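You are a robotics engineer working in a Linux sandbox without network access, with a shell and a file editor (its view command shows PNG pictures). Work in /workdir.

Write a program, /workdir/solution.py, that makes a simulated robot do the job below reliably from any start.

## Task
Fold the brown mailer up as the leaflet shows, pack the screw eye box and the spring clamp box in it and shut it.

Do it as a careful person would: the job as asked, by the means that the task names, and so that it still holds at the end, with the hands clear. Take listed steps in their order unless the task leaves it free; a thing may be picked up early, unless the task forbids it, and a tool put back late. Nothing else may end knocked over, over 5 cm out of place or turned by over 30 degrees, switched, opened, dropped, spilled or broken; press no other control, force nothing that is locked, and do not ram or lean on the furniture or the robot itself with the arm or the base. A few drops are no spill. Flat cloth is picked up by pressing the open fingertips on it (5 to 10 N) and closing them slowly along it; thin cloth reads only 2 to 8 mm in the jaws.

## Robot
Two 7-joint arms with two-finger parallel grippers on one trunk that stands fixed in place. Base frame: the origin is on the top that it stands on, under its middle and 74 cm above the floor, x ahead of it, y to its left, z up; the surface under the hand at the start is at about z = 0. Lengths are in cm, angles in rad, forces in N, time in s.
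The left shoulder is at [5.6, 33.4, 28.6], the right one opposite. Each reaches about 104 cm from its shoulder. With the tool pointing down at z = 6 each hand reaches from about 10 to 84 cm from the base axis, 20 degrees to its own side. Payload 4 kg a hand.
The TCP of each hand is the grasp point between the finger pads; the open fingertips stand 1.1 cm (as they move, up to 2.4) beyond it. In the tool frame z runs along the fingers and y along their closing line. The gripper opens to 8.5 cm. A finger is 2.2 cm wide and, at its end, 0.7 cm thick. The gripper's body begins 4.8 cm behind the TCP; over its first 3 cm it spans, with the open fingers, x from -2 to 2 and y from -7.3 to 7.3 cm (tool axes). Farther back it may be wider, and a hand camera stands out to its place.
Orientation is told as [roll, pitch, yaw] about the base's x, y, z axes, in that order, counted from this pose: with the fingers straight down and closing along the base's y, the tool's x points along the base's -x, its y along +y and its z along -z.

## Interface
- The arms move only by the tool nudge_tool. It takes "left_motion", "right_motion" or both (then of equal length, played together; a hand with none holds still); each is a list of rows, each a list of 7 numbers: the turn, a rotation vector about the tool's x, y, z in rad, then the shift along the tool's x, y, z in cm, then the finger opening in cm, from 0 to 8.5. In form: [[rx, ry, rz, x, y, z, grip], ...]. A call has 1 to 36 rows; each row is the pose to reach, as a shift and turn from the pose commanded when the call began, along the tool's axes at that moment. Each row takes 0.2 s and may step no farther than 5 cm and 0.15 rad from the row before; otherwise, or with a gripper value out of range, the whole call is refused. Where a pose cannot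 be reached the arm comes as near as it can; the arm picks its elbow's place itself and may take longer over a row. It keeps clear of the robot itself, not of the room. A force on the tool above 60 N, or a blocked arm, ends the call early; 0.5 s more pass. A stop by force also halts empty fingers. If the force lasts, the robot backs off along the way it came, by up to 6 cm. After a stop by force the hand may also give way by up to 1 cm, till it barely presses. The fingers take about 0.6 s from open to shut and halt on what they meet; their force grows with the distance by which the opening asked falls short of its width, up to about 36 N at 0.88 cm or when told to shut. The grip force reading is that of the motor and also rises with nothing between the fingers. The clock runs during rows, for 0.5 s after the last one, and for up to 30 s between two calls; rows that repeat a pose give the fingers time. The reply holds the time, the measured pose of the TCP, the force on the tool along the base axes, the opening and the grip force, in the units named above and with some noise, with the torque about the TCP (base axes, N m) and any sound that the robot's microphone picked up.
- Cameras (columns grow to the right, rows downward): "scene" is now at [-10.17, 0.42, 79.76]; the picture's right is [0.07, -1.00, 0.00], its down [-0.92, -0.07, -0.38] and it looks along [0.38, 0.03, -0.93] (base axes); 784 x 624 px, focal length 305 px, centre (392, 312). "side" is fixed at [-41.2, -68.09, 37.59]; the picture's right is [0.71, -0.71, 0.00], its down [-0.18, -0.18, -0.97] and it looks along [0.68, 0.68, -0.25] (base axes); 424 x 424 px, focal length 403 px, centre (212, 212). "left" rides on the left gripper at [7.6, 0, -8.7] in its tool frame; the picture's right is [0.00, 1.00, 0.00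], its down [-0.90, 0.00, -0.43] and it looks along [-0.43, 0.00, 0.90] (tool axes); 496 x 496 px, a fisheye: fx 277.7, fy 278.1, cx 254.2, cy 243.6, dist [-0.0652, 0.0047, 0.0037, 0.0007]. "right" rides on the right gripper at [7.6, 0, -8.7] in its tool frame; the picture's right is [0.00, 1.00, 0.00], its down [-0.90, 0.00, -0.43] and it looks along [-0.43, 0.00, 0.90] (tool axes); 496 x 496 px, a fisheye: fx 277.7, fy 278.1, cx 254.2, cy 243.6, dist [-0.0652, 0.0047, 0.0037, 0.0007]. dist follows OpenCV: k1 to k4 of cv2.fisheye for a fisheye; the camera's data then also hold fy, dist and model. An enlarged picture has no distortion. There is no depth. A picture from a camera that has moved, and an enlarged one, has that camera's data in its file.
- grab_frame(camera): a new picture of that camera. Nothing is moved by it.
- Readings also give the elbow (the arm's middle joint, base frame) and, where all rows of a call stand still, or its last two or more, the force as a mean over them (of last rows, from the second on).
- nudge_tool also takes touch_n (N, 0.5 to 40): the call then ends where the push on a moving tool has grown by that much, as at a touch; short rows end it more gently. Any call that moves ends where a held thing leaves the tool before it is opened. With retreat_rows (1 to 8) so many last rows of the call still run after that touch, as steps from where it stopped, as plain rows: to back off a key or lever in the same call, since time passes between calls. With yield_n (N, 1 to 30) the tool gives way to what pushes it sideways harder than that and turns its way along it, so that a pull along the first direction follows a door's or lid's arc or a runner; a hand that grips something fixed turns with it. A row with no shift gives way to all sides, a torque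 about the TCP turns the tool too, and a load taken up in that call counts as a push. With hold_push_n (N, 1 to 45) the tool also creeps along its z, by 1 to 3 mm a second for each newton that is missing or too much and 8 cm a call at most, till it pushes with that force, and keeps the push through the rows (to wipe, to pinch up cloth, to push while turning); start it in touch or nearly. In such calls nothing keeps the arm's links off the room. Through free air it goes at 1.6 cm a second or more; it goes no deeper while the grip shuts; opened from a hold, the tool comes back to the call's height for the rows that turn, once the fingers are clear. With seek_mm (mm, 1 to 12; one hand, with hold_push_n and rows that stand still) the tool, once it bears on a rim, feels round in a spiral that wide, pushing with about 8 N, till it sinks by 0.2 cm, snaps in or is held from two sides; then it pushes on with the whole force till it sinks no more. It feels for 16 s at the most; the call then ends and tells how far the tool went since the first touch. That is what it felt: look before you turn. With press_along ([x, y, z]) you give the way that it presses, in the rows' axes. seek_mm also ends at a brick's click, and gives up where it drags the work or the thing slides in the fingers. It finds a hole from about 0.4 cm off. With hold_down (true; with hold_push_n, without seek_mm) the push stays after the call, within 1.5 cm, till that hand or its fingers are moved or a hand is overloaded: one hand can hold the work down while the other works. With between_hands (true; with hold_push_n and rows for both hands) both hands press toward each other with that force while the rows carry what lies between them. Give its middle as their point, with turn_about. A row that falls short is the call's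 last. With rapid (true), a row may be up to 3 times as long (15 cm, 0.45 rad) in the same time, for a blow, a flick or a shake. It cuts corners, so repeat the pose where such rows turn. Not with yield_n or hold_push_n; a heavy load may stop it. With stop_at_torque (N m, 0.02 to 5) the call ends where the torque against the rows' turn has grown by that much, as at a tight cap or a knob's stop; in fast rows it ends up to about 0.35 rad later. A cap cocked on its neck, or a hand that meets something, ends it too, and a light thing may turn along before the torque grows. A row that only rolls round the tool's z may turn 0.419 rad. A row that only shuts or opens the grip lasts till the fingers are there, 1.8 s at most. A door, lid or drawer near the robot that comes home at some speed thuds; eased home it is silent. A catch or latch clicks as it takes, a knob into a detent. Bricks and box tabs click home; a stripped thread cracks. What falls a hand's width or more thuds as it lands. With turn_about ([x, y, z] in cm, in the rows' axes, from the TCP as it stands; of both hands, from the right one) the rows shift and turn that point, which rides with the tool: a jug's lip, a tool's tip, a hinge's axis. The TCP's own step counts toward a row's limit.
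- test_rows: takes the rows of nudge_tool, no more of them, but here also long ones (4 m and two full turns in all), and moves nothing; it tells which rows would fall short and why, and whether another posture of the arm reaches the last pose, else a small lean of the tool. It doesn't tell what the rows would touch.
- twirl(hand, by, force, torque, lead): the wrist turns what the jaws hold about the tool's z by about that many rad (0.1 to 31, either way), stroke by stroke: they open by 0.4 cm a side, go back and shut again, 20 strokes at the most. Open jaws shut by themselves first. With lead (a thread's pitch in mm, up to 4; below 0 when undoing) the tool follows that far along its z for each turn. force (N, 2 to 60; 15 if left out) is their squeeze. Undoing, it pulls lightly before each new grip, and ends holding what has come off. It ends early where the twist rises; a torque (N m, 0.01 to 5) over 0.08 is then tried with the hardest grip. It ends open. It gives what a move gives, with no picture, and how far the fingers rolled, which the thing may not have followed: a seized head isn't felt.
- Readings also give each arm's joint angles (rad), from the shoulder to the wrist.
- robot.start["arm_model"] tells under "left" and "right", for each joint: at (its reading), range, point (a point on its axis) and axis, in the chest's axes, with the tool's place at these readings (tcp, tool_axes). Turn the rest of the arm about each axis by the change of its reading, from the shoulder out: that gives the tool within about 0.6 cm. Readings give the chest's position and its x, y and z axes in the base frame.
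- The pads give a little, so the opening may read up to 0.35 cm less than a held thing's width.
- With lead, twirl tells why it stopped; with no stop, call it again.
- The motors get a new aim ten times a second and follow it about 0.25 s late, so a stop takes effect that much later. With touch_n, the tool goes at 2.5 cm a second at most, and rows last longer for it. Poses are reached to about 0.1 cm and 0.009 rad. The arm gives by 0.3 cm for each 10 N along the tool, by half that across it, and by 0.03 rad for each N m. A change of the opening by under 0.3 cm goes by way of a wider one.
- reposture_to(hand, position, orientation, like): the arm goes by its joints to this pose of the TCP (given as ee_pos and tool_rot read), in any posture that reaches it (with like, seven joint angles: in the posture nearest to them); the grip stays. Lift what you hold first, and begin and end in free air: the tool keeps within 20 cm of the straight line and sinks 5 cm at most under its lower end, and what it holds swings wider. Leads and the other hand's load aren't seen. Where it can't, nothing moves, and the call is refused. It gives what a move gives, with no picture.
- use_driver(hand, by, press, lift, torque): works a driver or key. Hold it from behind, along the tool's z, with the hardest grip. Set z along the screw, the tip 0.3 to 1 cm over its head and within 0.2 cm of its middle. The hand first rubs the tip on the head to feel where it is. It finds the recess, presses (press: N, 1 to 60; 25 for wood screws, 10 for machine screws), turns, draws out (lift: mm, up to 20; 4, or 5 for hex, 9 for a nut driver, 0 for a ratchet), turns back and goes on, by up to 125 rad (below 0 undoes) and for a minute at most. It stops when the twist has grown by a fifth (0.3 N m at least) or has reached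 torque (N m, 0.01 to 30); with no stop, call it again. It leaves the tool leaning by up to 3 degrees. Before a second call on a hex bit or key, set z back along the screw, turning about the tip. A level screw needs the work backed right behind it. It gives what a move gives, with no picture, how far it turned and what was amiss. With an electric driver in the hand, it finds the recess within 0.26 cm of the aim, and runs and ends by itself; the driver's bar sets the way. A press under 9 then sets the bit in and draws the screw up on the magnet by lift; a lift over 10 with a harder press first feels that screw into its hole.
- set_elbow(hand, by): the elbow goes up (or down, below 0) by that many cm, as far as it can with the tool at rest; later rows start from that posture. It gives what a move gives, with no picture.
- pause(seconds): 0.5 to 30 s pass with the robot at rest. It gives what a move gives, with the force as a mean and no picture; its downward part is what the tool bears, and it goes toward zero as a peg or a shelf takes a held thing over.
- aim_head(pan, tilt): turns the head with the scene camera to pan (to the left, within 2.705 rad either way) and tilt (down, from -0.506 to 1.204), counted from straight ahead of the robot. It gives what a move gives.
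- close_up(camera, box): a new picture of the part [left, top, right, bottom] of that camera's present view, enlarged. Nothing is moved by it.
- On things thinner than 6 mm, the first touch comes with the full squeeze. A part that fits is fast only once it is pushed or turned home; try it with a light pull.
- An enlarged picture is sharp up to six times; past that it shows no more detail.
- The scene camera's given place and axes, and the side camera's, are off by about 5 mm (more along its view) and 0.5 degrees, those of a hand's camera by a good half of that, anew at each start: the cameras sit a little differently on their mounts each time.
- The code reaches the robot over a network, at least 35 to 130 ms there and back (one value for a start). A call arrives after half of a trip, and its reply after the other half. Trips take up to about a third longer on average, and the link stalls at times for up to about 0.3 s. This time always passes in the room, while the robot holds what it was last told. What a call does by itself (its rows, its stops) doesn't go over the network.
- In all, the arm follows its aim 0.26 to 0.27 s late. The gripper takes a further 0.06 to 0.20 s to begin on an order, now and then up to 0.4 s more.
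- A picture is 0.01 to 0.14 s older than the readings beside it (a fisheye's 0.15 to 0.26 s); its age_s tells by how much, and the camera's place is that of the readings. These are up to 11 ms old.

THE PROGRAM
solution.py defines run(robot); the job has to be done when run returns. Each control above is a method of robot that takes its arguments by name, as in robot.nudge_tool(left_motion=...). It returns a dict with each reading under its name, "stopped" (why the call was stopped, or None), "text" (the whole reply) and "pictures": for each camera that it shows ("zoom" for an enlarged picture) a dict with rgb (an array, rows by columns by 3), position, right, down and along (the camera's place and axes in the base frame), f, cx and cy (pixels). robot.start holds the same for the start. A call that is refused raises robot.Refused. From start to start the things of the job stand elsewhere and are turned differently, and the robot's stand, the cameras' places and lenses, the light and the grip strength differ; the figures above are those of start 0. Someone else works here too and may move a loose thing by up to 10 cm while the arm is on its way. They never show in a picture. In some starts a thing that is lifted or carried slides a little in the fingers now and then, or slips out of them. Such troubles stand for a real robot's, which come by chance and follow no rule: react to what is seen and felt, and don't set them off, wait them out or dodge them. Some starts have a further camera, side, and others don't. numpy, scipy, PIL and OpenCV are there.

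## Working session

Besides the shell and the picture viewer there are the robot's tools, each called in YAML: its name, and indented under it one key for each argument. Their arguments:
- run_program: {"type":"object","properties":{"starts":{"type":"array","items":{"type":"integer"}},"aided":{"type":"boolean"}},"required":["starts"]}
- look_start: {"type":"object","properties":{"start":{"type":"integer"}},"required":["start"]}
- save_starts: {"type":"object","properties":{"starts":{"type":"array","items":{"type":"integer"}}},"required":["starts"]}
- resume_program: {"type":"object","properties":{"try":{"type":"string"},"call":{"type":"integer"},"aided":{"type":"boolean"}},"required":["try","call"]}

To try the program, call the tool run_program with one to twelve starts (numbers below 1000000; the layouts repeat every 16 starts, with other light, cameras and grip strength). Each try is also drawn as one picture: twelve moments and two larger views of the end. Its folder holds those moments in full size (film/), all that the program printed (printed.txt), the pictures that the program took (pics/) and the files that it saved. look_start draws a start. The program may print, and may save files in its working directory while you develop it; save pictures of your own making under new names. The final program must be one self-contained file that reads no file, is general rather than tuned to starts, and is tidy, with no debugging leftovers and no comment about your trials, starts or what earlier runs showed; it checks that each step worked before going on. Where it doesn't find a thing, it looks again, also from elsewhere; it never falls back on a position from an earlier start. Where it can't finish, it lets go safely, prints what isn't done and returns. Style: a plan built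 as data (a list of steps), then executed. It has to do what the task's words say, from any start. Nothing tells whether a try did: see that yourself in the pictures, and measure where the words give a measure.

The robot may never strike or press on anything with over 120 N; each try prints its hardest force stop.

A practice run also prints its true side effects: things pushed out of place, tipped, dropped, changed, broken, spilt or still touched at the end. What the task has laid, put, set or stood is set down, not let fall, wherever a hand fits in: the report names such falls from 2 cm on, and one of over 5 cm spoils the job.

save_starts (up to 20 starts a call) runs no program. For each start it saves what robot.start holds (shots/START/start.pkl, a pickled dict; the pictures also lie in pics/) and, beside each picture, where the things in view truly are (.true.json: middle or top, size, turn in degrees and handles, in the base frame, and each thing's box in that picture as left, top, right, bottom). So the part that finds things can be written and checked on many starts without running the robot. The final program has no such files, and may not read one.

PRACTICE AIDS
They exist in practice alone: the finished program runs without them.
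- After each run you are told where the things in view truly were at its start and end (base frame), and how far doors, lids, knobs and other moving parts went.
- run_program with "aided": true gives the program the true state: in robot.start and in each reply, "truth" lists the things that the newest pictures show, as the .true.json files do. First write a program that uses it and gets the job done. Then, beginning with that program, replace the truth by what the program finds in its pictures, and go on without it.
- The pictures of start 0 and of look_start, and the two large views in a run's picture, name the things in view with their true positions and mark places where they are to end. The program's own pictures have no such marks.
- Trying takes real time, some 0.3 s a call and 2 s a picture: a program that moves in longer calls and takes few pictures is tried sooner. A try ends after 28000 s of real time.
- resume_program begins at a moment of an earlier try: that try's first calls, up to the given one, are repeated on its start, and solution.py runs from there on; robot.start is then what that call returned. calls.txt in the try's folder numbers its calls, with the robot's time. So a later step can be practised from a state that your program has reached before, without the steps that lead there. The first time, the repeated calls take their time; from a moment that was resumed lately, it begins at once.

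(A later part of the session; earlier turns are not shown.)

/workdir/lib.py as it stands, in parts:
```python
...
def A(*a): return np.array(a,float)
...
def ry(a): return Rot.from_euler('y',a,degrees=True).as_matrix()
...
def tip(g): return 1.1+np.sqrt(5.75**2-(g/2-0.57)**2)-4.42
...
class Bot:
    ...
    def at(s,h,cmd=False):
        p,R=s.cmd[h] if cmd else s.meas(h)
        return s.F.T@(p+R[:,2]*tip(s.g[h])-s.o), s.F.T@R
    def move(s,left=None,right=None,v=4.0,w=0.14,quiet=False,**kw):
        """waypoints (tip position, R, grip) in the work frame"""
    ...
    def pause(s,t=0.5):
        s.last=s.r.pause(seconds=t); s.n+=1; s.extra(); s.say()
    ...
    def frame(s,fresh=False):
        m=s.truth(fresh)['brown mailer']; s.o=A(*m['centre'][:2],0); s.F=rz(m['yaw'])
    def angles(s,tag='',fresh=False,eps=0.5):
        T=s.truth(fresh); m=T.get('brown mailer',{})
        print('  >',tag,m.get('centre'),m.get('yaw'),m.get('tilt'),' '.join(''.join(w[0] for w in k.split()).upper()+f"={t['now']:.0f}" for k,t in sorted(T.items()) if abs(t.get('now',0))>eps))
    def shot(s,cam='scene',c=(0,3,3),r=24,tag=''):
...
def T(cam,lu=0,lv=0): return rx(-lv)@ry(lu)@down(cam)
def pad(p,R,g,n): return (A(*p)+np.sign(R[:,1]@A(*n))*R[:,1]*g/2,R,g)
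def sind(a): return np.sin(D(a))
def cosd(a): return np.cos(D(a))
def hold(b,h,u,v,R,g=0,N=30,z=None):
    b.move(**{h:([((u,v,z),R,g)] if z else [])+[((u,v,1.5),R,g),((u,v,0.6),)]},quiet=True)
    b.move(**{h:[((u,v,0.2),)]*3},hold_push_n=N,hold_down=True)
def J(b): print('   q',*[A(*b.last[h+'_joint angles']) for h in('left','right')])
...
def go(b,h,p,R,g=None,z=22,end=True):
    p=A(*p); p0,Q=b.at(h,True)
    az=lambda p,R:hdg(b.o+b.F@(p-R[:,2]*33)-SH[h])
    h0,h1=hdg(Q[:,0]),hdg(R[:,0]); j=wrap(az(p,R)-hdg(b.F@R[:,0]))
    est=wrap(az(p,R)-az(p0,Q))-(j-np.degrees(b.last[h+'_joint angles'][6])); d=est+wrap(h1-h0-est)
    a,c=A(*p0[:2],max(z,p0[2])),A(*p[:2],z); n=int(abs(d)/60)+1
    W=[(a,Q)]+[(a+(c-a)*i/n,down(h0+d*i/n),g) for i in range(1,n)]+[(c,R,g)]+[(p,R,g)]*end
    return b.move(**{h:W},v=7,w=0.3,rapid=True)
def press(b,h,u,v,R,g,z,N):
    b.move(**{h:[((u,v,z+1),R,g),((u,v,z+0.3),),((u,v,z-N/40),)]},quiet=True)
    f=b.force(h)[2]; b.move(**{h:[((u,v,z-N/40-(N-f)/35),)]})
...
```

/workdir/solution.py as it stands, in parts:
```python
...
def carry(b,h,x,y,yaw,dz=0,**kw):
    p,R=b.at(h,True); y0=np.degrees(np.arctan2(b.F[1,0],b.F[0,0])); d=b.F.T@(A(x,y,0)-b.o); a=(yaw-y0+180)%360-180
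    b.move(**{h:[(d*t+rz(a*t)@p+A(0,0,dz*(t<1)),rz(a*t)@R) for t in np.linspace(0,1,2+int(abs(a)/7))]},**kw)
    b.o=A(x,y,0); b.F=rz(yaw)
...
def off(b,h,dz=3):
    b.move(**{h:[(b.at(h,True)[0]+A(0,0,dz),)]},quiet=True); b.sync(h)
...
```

```bash
cd /workdir
cat > e1.py <<'E'
def run(robot):
    b=Bot(robot); b.frame(); H,RH=b.at('left',True); I=np.interp
    def roll(a): P=A(14,0,0); return (P+ry(a)@(H-P),ry(a)@RH,0)
    def W(t,a,dl,push=0):
        s=t+a; R=T(180,0,I(s,[35,70],[18,4]))
        E=A(-10.2,-5.4+10.8*cosd(t)+14.8*cosd(s)-push,0.15+10.8*sind(t)+14.8*sind(s))
        up=-R[:,2] if s<86 else A(0,cosd(s),sind(s))
        return pad(E-up*dl,R,I(s,[20,60],[8.5,5]),(0,-1,0))
    b.move(left=[roll(9)])
    go(b,'right',*W(7,0,1.8,-1.5),z=10); J(b)
    b.move(right=[W(7,0,1.8,0.2)],v=1.5); b.angles()
    b.move(left=[roll(5),roll(0)],right=[W(12,0,1.8,0.2),W(18,0,1.8,0.2)],v=2); b.angles()
    b.move(right=[W(25,0,1.8,0.2),W(32,3,1.8,0.2),W(38,6,2,0.1)],v=2.5); b.angles()
    for a in(20,35,50):
        b.move(right=[W(43,a-7,2.2),W(43,a,2.2)],v=2); b.angles(fresh=a>40)
    b.move(right=[W(43,30,2.2,-1),W(30,20,2,-2),W(15,10,1,-2),W(0,8,1.5,-2)]); b.angles('rest')
    b.move(left=[((-6,-6,1.5),None,5),((-6,-6.3,8),)],quiet=True); b.frame()
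    go(b,'left',(0,-1,8),T(-90,0,-25),5,z=12); press(b,'left',0,-0.5,T(-90,0,-25),5,0.75,25); b.frame(); b.angles()
    for S in((10,17,24,31),(40,50,60,70),(80,90,100),(110,120)):
        b.move(right=[W(0,a,I(a,[30,80],[1.8,3]),-1*(a==10)) for a in S],v=3); b.angles(fresh=S[0]>60)
    b.pause(3); b.shot('side')
    b.move(right=[W(0,a,3) for a in(105,90,75,60)]+[W(0,50,1),W(0,50,-4)]); b.angles('rest',True)
E
./mk e1.py
```

```text
(no output)
```

resume_program:
  try: "023_start2"
  call: 40
  aided: true

```text
start 2: the program ran to its end; ended at 122 s after 25 calls; force stops 0; side effects: parcel is still touched; picture: runs/028_start2/film.png
truly, at the start (base frame, cm): brown mailer middle [24.8, -12.2, 0.2], turned 114.0 degrees; screw eye box middle [19.1, -37.0, 1.0], turned 74.0 degrees; brown mailer inside top [24.4, -12.4, 0.3], turned 114.0 degrees; spring clamp box middle [21.8, 23.3, 0.9], turned 58.0 degrees; brown mailer front wall middle [32.2, -8.9, 0.2], turned to 0.0 degrees (shut 90.0, open 0.0); brown mailer left inner wall middle [32.2, -28.8, 0.2], turned to 0.0 degrees (shut 90.0, open 0.0); brown mailer left front ear middle [36.7, -19.3, 0.2], turned to -0.0 degrees (shut 90.0, open 0.0); brown mailer right front ear middle [27.4, 1.4, 0.2], turned to -0.0 degrees (shut 90.0, open 0.0); brown mailer left wall top middle [31.0, -26.1, 0.2], turned to 0.0 degrees (shut 90.0, open 0.0); brown mailer left outer wall middle [29.7, -23.2, 0.2], turned to -0.0 degrees (shut 90.0, open 0.0)
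truly, at the end (base frame, cm): brown mailer middle [27.0, 5.3, 0.2], turned 166.0 degrees; screw eye box middle [19.1, -37.0, 1.0], turned 74.0 degrees; brown mailer inside top [26.9, 4.9, 0.3], turned 166.0 degrees; spring clamp box middle [21.8, 23.3, 0.9], turned 58.0 degrees; brown mailer front wall middle [28.5, 11.1, 2.8], turned to 76.9 degrees (shut 90.0, open 0.0); brown mailer back wall middle [25.3, -1.3, 2.5], turned to 59.3 degrees (shut 90.0, open 0.0); brown mailer left lid wing middle [34.2, -7.4, 9.7], turned to 9.6 degrees (shut 90.0, open 0.0); brown mailer tuck flap middle [23.4, -8.8, 16.1], turned to -0.0 degrees (shut 90.0, open 0.0); brown mailer left front ear middle [39.5, 8.3, 2.7], turned to -0.5 degrees (shut 90.0, open 0.0); brown mailer left outer wall middle [38.7, 2.3, 0.2], turned to 0.8 degrees (shut 90.0, open 0.0); brown mailer right front ear middle [17.5, 14.0, 2.7], turned to -0.6 degrees (shut 90.0, open 0.0); brown mailer right outer wall middle [15.3, 8.3, 0.2], turned to 0.9 degrees (shut 90.0, open 0.0); brown mailer lid middle [24.3, -5.1, 9.4], turned to 1.1 degrees (shut 90.0, open 0.0); brown mailer left back ear middle [36.3, -4.0, 2.4], turned to 0.1 degrees (shut 90.0, open 0.0); brown mailer right back ear middle [14.4, 1.6, 2.4], turned to 1.0 degrees (shut 90.0, open 0.0); brown mailer left wall top middle [41.7, 1.5, 0.2], turned to -0.1 degrees (shut 90.0, open 0.0)
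truly, parts that move: brown mailer front wall turns from 90 (shut) to 0 (open) degrees: 0 at the start, 0 to 134.4 on the way, 76.9 at the end; brown mailer left inner wall turns from 90 (shut) to 0 (open) degrees: 0 at the start, 0 to 0 on the way, -0 at the end; brown mailer left front ear turns from 90 (shut) to 0 (open) degrees: -0 at the start, -0.5 to -0 on the way, -0.5 at the end; brown mailer right front ear turns from 90 (shut) to 0 (open) degrees: -0 at the start, -0.6 to -0 on the way, -0.6 at the end; brown mailer left wall top turns from 90 (shut) to 0 (open) degrees: 0 at the start, -0.1 to 0 on the way, -0.1 at the end; brown mailer left outer wall turns from 90 (shut) to 0 (open) degrees: -0 at the start, -0 to 0.9 on the way, 0.8 at the end; brown mailer right outer wall turns from 90 (shut) to 0 (open) degrees: 0.1 at the start, 0 to 2.7 on the way, 0.9 at the end; brown mailer back wall turns from 90 (shut) to 0 (open) degrees: -0 at the start, -0 to 112.8 on the way, 59.3 at the end
4.6 R [-10.37  16.85   2.97] e[-0.17 -0.06  0.09] F[-0.8 -0.2  0.3] g8.48
   q [ 0.68  0.49 -0.14  2.23  0.46  0.32 -0.97] [-0.02  0.62 -0.53  2.46 -0.62 -0.08 -0.03]
#3 t=95.7 R [-10.44  15.33   3.08] e[-0.24  0.12  0.2 ] F[ 0.   4.2 -0.1] g8.48
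  >  [26.7, 5.3, 2.2] 165.0 9 BW=1 FW=89 ROW=3
#4 t=97.1 L [-5.9  -5.43  1.04] e[ 0.03 -0.09 -0.18] F[ 1.3 -1.9 -1.1] g0.31 R [-10.37  14.25   8.07] e[-0.17  0.1   0.4 ] F[-0.6  0.9 -0.4] g8.48
  >  [27.0, 5.3, 1.5] 164.0 14 BW=5 FW=104 LLW=1 L=4 ROW=1
#5 t=98.9 R [-10.43  10.1   16.38] e[-0.23  0.04  0.44] F[-0.8  0.7  0.4] g6.44
  >  [27.3, 6.0, 3.5] 165.0 37 BW=6 FW=127 LLW=2 L=5 ROW=1
#6 t=100.2 R [-10.43   6.47  19.21] e[-0.23 -0.    0.4 ] F[0.4 1.3 0.2] g5.01
  >  [27.4, 6.5, 4.0] 165.0 45 BW=12 FW=134 LLW=2 L=8
#7 t=101.2 R [-10.43   3.02  20.44] e[-0.23  0.09  0.47] F[-0.5  1.6  0.4] g5.01
  >  [27.4, 6.5, 4.0] 165.0 45 BW=25 FW=134 LLW=2 L=11
   ! right hand out of reach, approached as far as the arm can: row 2 (row 2: the arm would meet the other arm; short by 1.3 cm and 0.0 rad)
#8 t=102.3 R [-10.41   2.22  20.6 ] e[0. 0. 0.] F[-0.2  2.1  0.8] g5.01
  >  [27.4, 6.5, 4.0] 165.0 45 BW=29 FW=134 LLW=2 L=11 RFE=-1
#10 t=104.8 R [-9.94 17.5   1.9 ] e[ 0.26 -0.05 -0.2 ] F[0.4 0.1 1. ] g8.51
  > rest [27.0, 5.0, 0.2] 165.0 1 BW=6 FW=89 LLW=1 L=-2 RFE=-1
#12 t=108.6 L [ 0.01 -0.95  7.86] e[ 0.01  0.05 -0.14] F[ 0.7 -0.1  0. ] g5.0
#14 t=110.9 L [-0.19 -0.54  0.65] e[-0.19 -0.04  0.57] F[-0.5 -1.8 23.7] g5.18
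  >  [27.0, 5.0, 0.2] 165.0 0 BW=6 FW=77 LLW=1 L=-2 RBE=1 RFE=-1
#15 t=112.4 R [-10.38  14.24   7.08] e[-0.18  0.31 -0.12] F[-2.3  2.6  1.1] g7.55
  >  [27.0, 5.3, 0.2] 166.0 0 BW=23 FW=77 LLW=1 LOW=1 L=7 RBE=1 RFE=-1 ROW=1
#16 t=113.8 R [-10.25   7.97  11.27] e[-0.05  0.19 -0.21] F[-0.5  1.2  1.4] g5.06
  >  [27.0, 5.3, 0.2] 166.0 0 BW=61 FW=77 LLW=2 LOW=1 L=11 RBE=1 RFE=-1 ROW=1
#17 t=115.1 R [-10.3    0.7   11.73] e[-0.1  -0.16 -0.22] F[0.5 1.5 0.3] g5.06
  >  [27.0, 5.3, 0.2] 166.0 0 BW=95 FW=77 LLW=2 LOW=1 L=8 RBE=1 RFE=-1 RLW=1 ROW=1
#19 t=116.2 R [-10.42  -2.6   10.59] e[-0.22  0.4   0.04] F[0.4 5.5 5.7] g5.2
  >  [27.0, 5.3, 0.2] 166.0 0 BW=113 FW=77 LLW=21 LOW=1 L=2 RBE=1 RFE=-1 RLW=1 ROW=1
#21 t=120.0 L [-0.14 -0.7   0.63] e[-0.14 -0.2   0.55] F[ 0.2 -5.6 21.1] g5.26 R [-10.45  -2.67  10.48] e[-0.25  0.32 -0.07] F[-0.6  5.2  3.8] g5.17
#24 t=122.3 R [-10.29  12.77  15.88] e[-0.09 -0.11 -0.13] F[-0.3  0.  -0.7] g5.94
  > rest [27.0, 5.3, 0.2] 166.0 0 BW=59 FW=77 LLW=10 LOW=1 L=1 RBE=1 RFE=-1 ROW=1
```

```bash
cd /workdir; ./last
```

```text
13:47:52
runs/028_start2
65 122.4 s grab_frame
```

```bash
cd /workdir
cat > e1.py <<'E'
def run(robot):
    b=Bot(robot); b.frame(); I=np.interp
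    off(b,'left',8); b.move(right=[((-18,10,25),)],quiet=True); b.frame()
    go(b,'left',(4,-6.3,7),T(180),5,z=12)
    b.move(left=[((4,-6,1.5),),((4,-5.4,1.4),None,2),((4,-5.4,1.4),None,0)],v=3); b.frame()
    carry(b,'left',29,0,95,v=3); b.angles(); b.frame()
    b.move(left=[((4,-5.8,1.5),None,5),((4,-6.3,8),)],quiet=True)
    go(b,'left',(17.5,0,3),T(0),6,z=24); press(b,'left',17.5,0,T(0),6,0.3,25); b.frame(); b.angles(); J(b)
    def W(s,dl):
        E=A(-10.2,5.4+14.8*cosd(s),0.15+14.8*sind(s)); R=T(180,0,I(s,[90,120],[4,15]))
        up=-R[:,2] if s<86 else A(0,cosd(s),sind(s))
        return pad(E-up*dl,R,6,(0,-1,0))
    go(b,'right',*W(52,-3),z=24); b.move(right=[W(52,2.5)])
    for S in((65,80,95,110),(120,128),(134,139)):
        b.move(right=[W(a,I(a,[70,110],[2.5,4])) for a in S],v=3); b.angles(fresh=True)
    b.pause(3); b.shot('side')
    b.move(right=[W(a,3.5) for a in(125,105,90,72)]+[W(70,-4)]); b.angles('rest',True)
E
./mk e1.py
```

```text
(no output)
```

resume_program:
  try: "028_start2"
  call: 64
  aided: true

```text
start 2: the program ran to its end; ended at 158 s after 22 calls; force stops 0; side effects: parcel right dust is still touched; parcel right inner is still touched; picture: runs/029_start2/film.png
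truly, at the start (base frame, cm): brown mailer middle [24.8, -12.2, 0.2], turned 114.0 degrees; screw eye box middle [19.1, -37.0, 1.0], turned 74.0 degrees; brown mailer inside top [24.4, -12.4, 0.3], turned 114.0 degrees; spring clamp box middle [21.8, 23.3, 0.9], turned 58.0 degrees; brown mailer front wall middle [32.2, -8.9, 0.2], turned to 0.0 degrees (shut 90.0, open 0.0); brown mailer left inner wall middle [32.2, -28.8, 0.2], turned to 0.0 degrees (shut 90.0, open 0.0); brown mailer left front ear middle [36.7, -19.3, 0.2], turned to -0.0 degrees (shut 90.0, open 0.0); brown mailer right front ear middle [27.4, 1.4, 0.2], turned to -0.0 degrees (shut 90.0, open 0.0); brown mailer left wall top middle [31.0, -26.1, 0.2], turned to 0.0 degrees (shut 90.0, open 0.0); brown mailer left outer wall middle [29.7, -23.2, 0.2], turned to -0.0 degrees (shut 90.0, open 0.0)
truly, at the end (base frame, cm): brown mailer middle [25.0, -0.2, 0.2], turned 81.0 degrees; screw eye box middle [19.1, -37.0, 1.0], turned 74.0 degrees; brown mailer inside top [24.6, -0.1, 0.3], turned 81.0 degrees; spring clamp box middle [25.6, 26.3, 0.9], turned 70.0 degrees; brown mailer right inner wall middle [27.7, 17.8, 0.1], turned to 0.6 degrees (shut 90.0, open 0.0); brown mailer right wall top middle [27.3, 14.9, 0.1], turned to -0.5 degrees (shut 90.0, open 0.0); brown mailer right outer wall middle [26.8, 11.8, 0.2], turned to -0.0 degrees (shut 90.0, open 0.0); brown mailer right back ear middle [22.6, 11.7, 2.4], turned to -0.4 degrees (shut 90.0, open 0.0); brown mailer right front ear middle [32.6, 10.2, 2.7], turned to -0.5 degrees (shut 90.0, open 0.0); brown mailer right lid wing middle [27.3, 9.7, 9.0], turned to 13.9 degrees (shut 90.0, open 0.0); brown mailer left lid wing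 middle [24.2, -10.3, 9.1], turned to 8.0 degrees (shut 90.0, open 0.0); brown mailer tuck flap middle [29.7, -0.9, 15.4], turned to -0.0 degrees (shut 90.0, open 0.0); brown mailer lid middle [25.4, -0.2, 9.2], turned to 4.6 degrees (shut 90.0, open 0.0); brown mailer left back ear middle [19.3, -10.8, 2.4], turned to -0.5 degrees (shut 90.0, open 0.0); brown mailer back wall middle [21.1, 0.4, 2.5], turned to 120.5 degrees (shut 90.0, open 0.0); brown mailer left front ear middle [29.3, -12.3, 2.7], turned to -0.5 degrees (shut 90.0, open 0.0)
truly, parts that move: brown mailer front wall turns from 90 (shut) to 0 (open) degrees: 0 at the start, 0 to 134.4 on the way, 77.1 at the end; brown mailer left inner wall turns from 90 (shut) to 0 (open) degrees: 0 at the start, 0 to 0 on the way, -0 at the end; brown mailer left front ear turns from 90 (shut) to 0 (open) degrees: -0 at the start, -0.5 to -0 on the way, -0.5 at the end; brown mailer right front ear turns from 90 (shut) to 0 (open) degrees: -0 at the start, -0.6 to -0 on the way, -0.5 at the end; brown mailer left wall top turns from 90 (shut) to 0 (open) degrees: 0 at the start, -0.1 to 0 on the way, -0.1 at the end; brown mailer left outer wall turns from 90 (shut) to 0 (open) degrees: -0 at the start, -0 to 0.9 on the way, 0.2 at the end; brown mailer right outer wall turns from 90 (shut) to 0 (open) degrees: 0.1 at the start, -1.1 to 2.7 on the way, -0 at the end; brown mailer back wall turns from 90 (shut) to 0 (open) degrees: -0 at the start, -0 to 120.5 on the way, 120.5 at the end
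#3 t=128.0 L [ 4.17 -6.11  7.01] e[0.17 0.19 0.01] F[-0.2 -0.1 -0.1] g5.03
#4 t=130.0 L [ 4.15 -5.14  1.44] e[0.15 0.26 0.04] F[-0.1  0.9 -0.1] g0.26
#5 t=133.0 L [-7.16 -1.11  1.43] e[-0.01  0.07  0.03] F[-1.3 -0.3  3.7] g0.26
  >  [29.2, -0.2, 0.2] 95.0 0 BW=56 FW=90 RBE=1 RFE=-1 RIW=1 RLW=1 RWT=1
#7 t=139.4 L [17.27  0.24  3.1 ] e[-0.23  0.24  0.1 ] F[1.  0.4 0. ] g6.03
#9 t=142.5 L [17.37  0.2   0.16] e[-0.13  0.2   0.83] F[ 1.6  1.8 23.5] g6.3
  >  [29.2, -0.2, 0.2] 95.0 0 BW=56 FW=77 LLW=10 RBE=1 RFE=-1 RLW=1
   q [ 0.61  0.56 -0.02  2.44  0.04  0.14 -2.33] [ 0.53  0.23  0.07  1.75 -0.2   1.02 -0.63]
#10 t=146.0 R [-10.27  11.78  14.93] e[-0.07  0.05 -0.08] F[-0.2 -0.5  0.2] g5.89
#11 t=147.0 R [-10.4   11.43   9.24] e[-0.2   0.08 -0.29] F[-0.1 -0.2 -0.1] g5.89
#12 t=149.1 R [-10.35  -1.01  11.04] e[-0.15  0.22  0.15] F[0.3 1.9 3.1] g5.99
  >  [29.2, -0.2, 0.2] 95.0 0 LLW=13 L=4 RBE=1 RFE=-1 RIW=1 RLW=-9
#14 t=150.3 R [-10.41  -3.92   9.45] e[-0.21  0.22  0.01] F[-0.6  1.1  1.6] g5.96
  >  [29.3, -0.2, 0.2] 95.0 0 LLW=14 L=4 RBE=1 RFE=-1 RIW=1 RLW=-32 ROW=-1
#16 t=151.4 R [-10.28  -5.5    8.1 ] e[-0.08  0.15  0.09] F[-1.2  1.   0.4] g5.96
  >  [29.3, -0.2, 0.2] 95.0 0 LLW=13 L=5 RFE=-1 RIW=1 RLW=-12 RWT=-1
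#18 t=155.2 L [17.36  0.2   0.15] e[-0.14  0.2   0.82] F[ 1.4  2.  24.6] g6.3 R [-10.27  -5.49   8.12] e[-0.07  0.16  0.11] F[-0.4  0.5  1.3] g5.96
#21 t=157.4 R [-10.58   7.87  17.85] e[-0.38  0.13 -0.4 ] F[ 0.1 -0.5 -0.5] g5.91
  > rest [25.0, -0.2, 0.2] 81.0 0 BW=120 LLW=8 L=5 RIW=1 RLW=14
```

```bash
cd /workdir; ./last 3
```

```text
13:50:00
runs/029_start2
84 155.4 s close_up
85 157.4 s nudge_tool
86 157.6 s grab_frame
```

```bash
cd /workdir; cat > geo.py <<'E'
# offline geometry: card point cloud, hand distance field
from lib import *
I=np.interp
def poly(P,s=0.3):
    P=np.array(P,np.float32); lo,hi=P.min(0),P.max(0)
    G=[(x,y) for x in np.arange(lo[0],hi[0],s) for y in np.arange(lo[1],hi[1],s) if cv2.pointPolygonTest(P,(float(x),float(y)),False)>0]
    for a,c in zip(P,np.roll(P,-1,0)): G+=list(np.linspace(a,c,int(np.linalg.norm(a-c)/s*1.5)+2))
    G=np.array(G); return np.c_[G,np.full(len(G),0.15)]
def rect(a,b,c,d): return [(a,c),(b,c),(b,d),(a,d)]
PAN={'B':(None,None,None,poly(rect(-9.3,9.3,-5.4,5.4))),
 'FW':('B',(0,-5.4),(-1,0),poly(rect(-9,9,-10.8,-5.4))),'BW':('B',(0,5.4),(1,0),poly(rect(-9,9,5.4,10.9))),
 'L':('BW',(0,10.9),(1,0),poly(rect(-8.2,8.2,10.9,21.3))),'TF':('L',(0,21.3),(1,0),poly([(-7.7,21.3),(7.7,21.3),(7.7,24.3),(7.1,25.4),(6,26),(-6,26),(-7.1,25.4),(-7.7,24.3)]))}
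for n,s in(('R',1),('L',-1)):
    m=lambda P,t=1:poly([(s*x,t*y) for x,y in P]); ear=[(9,5.7),(13.85,5.7),(13.85,9.1),(11.4,10.5),(9,10.6)]
    PAN[n+'FE']=('FW',(s*9,0),(0,-s),m(ear,-1)); PAN[n+'BE']=('BW',(s*9,0),(0,-s),m(ear))
    PAN[n+'LW']=('L',(s*8.2,0),(0,-s),m([(8.2,11.1),(9.5,11.4),(10.5,12.2),(12.7,15.5),(12.7,18.9),(8.2,20.5)]))
    PAN[n+'OW']=('B',(s*9.3,0),(0,-s),m(rect(9.3,14.8,-5.5,5.5))); PAN[n+'WT']=(n+'OW',(s*14.8,0),(0,-s),m(rect(14.8,15.5,-5.3,5.3)))
    PAN[n+'IW']=(n+'WT',(s*15.5,0),(0,-s),m([(15.5,-5.1),(20.6,-4.8),(20.6,-3.8),(20.9,-3.8),(20.9,-1.85),(20.6,-1.85),(20.6,1.85),(20.9,1.85),(20.9,3.8),(20.6,3.8),(20.6,4.8),(15.5,5.1)]))
def place(k,P,ang):
    while PAN[k][0]:
        par,o,ax,_=PAN[k]; o=A(*o,0.15); P=Rot.from_rotvec(A(*ax,0)*D(ang.get(k,0))).apply(P-o)+o; k=par
    return P
def card(**ang): return {k:place(k,v[3],ang) for k,v in PAN.items()}
def parts(g):
    t=tip(g); o=g/2; kn=(I(g,[0,4,8.5],[5.55,6.4,6.8]),I(g,[0,4,8.5],[8.9,9.7,10.0])); L={}
    for n,s in(('+',1),('-',-1)):
        L['pad'+n]=('b',(0,s*(o+.325),1.95),(1.1,.325,1.95)); L['fin'+n]=('b',(0,s*(o+.95),2.45),(.8,.3,1.75))
        L['fol'+n]=('c',(s*(o+.6),4.3),(s*(o+2.1),5),.55,1.35); L['cpl'+n]=('c',(s*(o+2.1),5),(s*kn[0],kn[1]),.6,1.4)
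        L['ink'+n]=('c',(s*(o+.6),4.3),(s*1.3,7.5+t),.55,1.85); L['drv'+n]=('c',(s*kn[0],kn[1]),(s*3,8.5+t),.6,1.4)
    L['palm']=('c',(-1.3,7.6+t),(1.3,7.6+t),2.8,1.75); L['body']=('z',3.75,10.2+t,14+t); L['wrist']=('z',4.7,14+t,34+t)
    L['bbox']=('b',(-4.2,0,10.35+t),(1.1,1.7,1.85)); L['cam']=('b',(8.05,0,10.05+t),(1.65,1.7,1.65)); L['mod']=('b',(5.5,0,15.3+t),(2.2,4.3,1.3))
    return L
def sdf(P,p,R,g):
    Q=(P-p)@R*A(1,1,-1); out={}
    def comb(*d): d=np.stack(d,1); return np.linalg.norm(np.maximum(d,0),axis=1)+np.minimum(d.max(1),0)
    for k,q in parts(g).items():
        if q[0]=='b': out[k]=comb(*(abs(Q-q[1])-q[2]).T)
        elif q[0]=='z': out[k]=comb(np.hypot(Q[:,0],Q[:,1])-q[1],abs(Q[:,2]-(q[2]+q[3])/2)-(q[3]-q[2])/2)
        else:
            a,c=A(*q[1]),A(*q[2]); t=np.clip((Q[:,1:]-a)@(c-a)/((c-a)@(c-a)),0,1)
            out[k]=comb(np.linalg.norm(Q[:,1:]-a-t[:,None]*(c-a),axis=1)-q[3],abs(Q[:,0])-q[4])
    return out
def near(wp,m=0.5,tag='',**ang):
    S=[]
    for k,P in card(**ang).items():
        for n,d in sdf(P,A(*wp[0]),wp[1],wp[2]).items():
            if d.min()-0.15<m: S.append(f'{k}/{n}:{d.min()-0.15:.1f}')
    print(tag,A(*wp[0]),*S)
E
cat > t1.py <<'E'
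from geo import *
def earpt(k,e,wall,d,s,offs):
    sg=1 if k[0]=='R' else -1; t=1 if k[1]=='B' else -1
    return place(k,A(sg*(9+d),t*(5.4+s),0.15-offs),{k:e,'FW':wall,'BW':wall})
for BW in(76,):
  for e in(-10,20,50,80,110,140,160):
    p=earpt('LBE',e,BW,3.4,2.2,1.3); p[2]=2.4
    near((p,T(180,-I(e,[40,100],[20,0]),-I(e,[10,80],[0,12])),0),0.6,e,FW=90,BW=BW,LBE=e,LLW=10)
for e in(-10,20,50,80,110,140,160):
    p=earpt('LFE',e,90,3.4,2.2,1.3); p[2]=2.4
    near((p,T(180,0,-5),0),0.6,e,FW=90,BW=76,LFE=e,LBE=90,LLW=10)
E
python3 t1.py
```

```text
-10 [-12.12   7.75   2.4 ] LBE/pad+:0.5 LBE/pad-:-0.2 LBE/fin-:-0.4 LLW/ink-:0.2 LLW/palm:0.3 LLW/bbox:0.2
20 [-12.64   5.99   2.4 ] LBE/pad+:0.4 LBE/pad-:-0.1 LBE/fin-:-0.4
50 [-12.18   4.22   2.4 ] LBE/pad+:0.3 LBE/pad-:-0.1 LBE/fin-:-0.2 LLW/cpl+:0.1 LLW/palm:0.5
80 [-10.87   2.9    2.4 ] LBE/pad+:0.1 LBE/fin+:0.5 LBE/pad-:0.0 LBE/fin-:0.2 LLW/cpl+:0.3 LLW/drv+:0.3
110 [-9.06  2.4   2.4 ] LBE/pad+:-0.1 LBE/fin+:0.1 LBE/pad-:0.1
140 [-7.23  2.85  2.4 ] LBE/pad+:-0.0 LBE/fin+:-0.1 LBE/pad-:0.3
160 [-6.25  3.62  2.4 ] L/cpl+:0.4 L/drv+:0.4 LBE/pad+:0.1 LBE/fin+:0.1
-10 [-12.12  -7.27   2.4 ] LFE/pad+:0.3 LFE/fin+:-0.1
20 [-12.64  -5.46   2.4 ] LFE/pad+:0.2 LFE/fin+:-0.2
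50 [-12.18  -3.63   2.4 ] LFE/pad+:-0.0 LFE/fin+:-0.2 LFE/pad-:0.3
80 [-10.87  -2.28   2.4 ] LFE/pad+:-0.0 LFE/fin+:0.2 LFE/pad-:0.1 LFE/fin-:0.5
110 [-9.06 -1.76  2.4 ] LFE/pad+:0.1 LFE/fin+:0.6 LFE/pad-:-0.1 LFE/fin-:-0.1
140 [-7.23 -2.22  2.4 ] LFE/pad+:0.3 LFE/pad-:-0.2 LFE/fin-:-0.4
160 [-6.25 -3.02  2.4 ] LFE/pad-:0.0 LFE/fin-:-0.4
```

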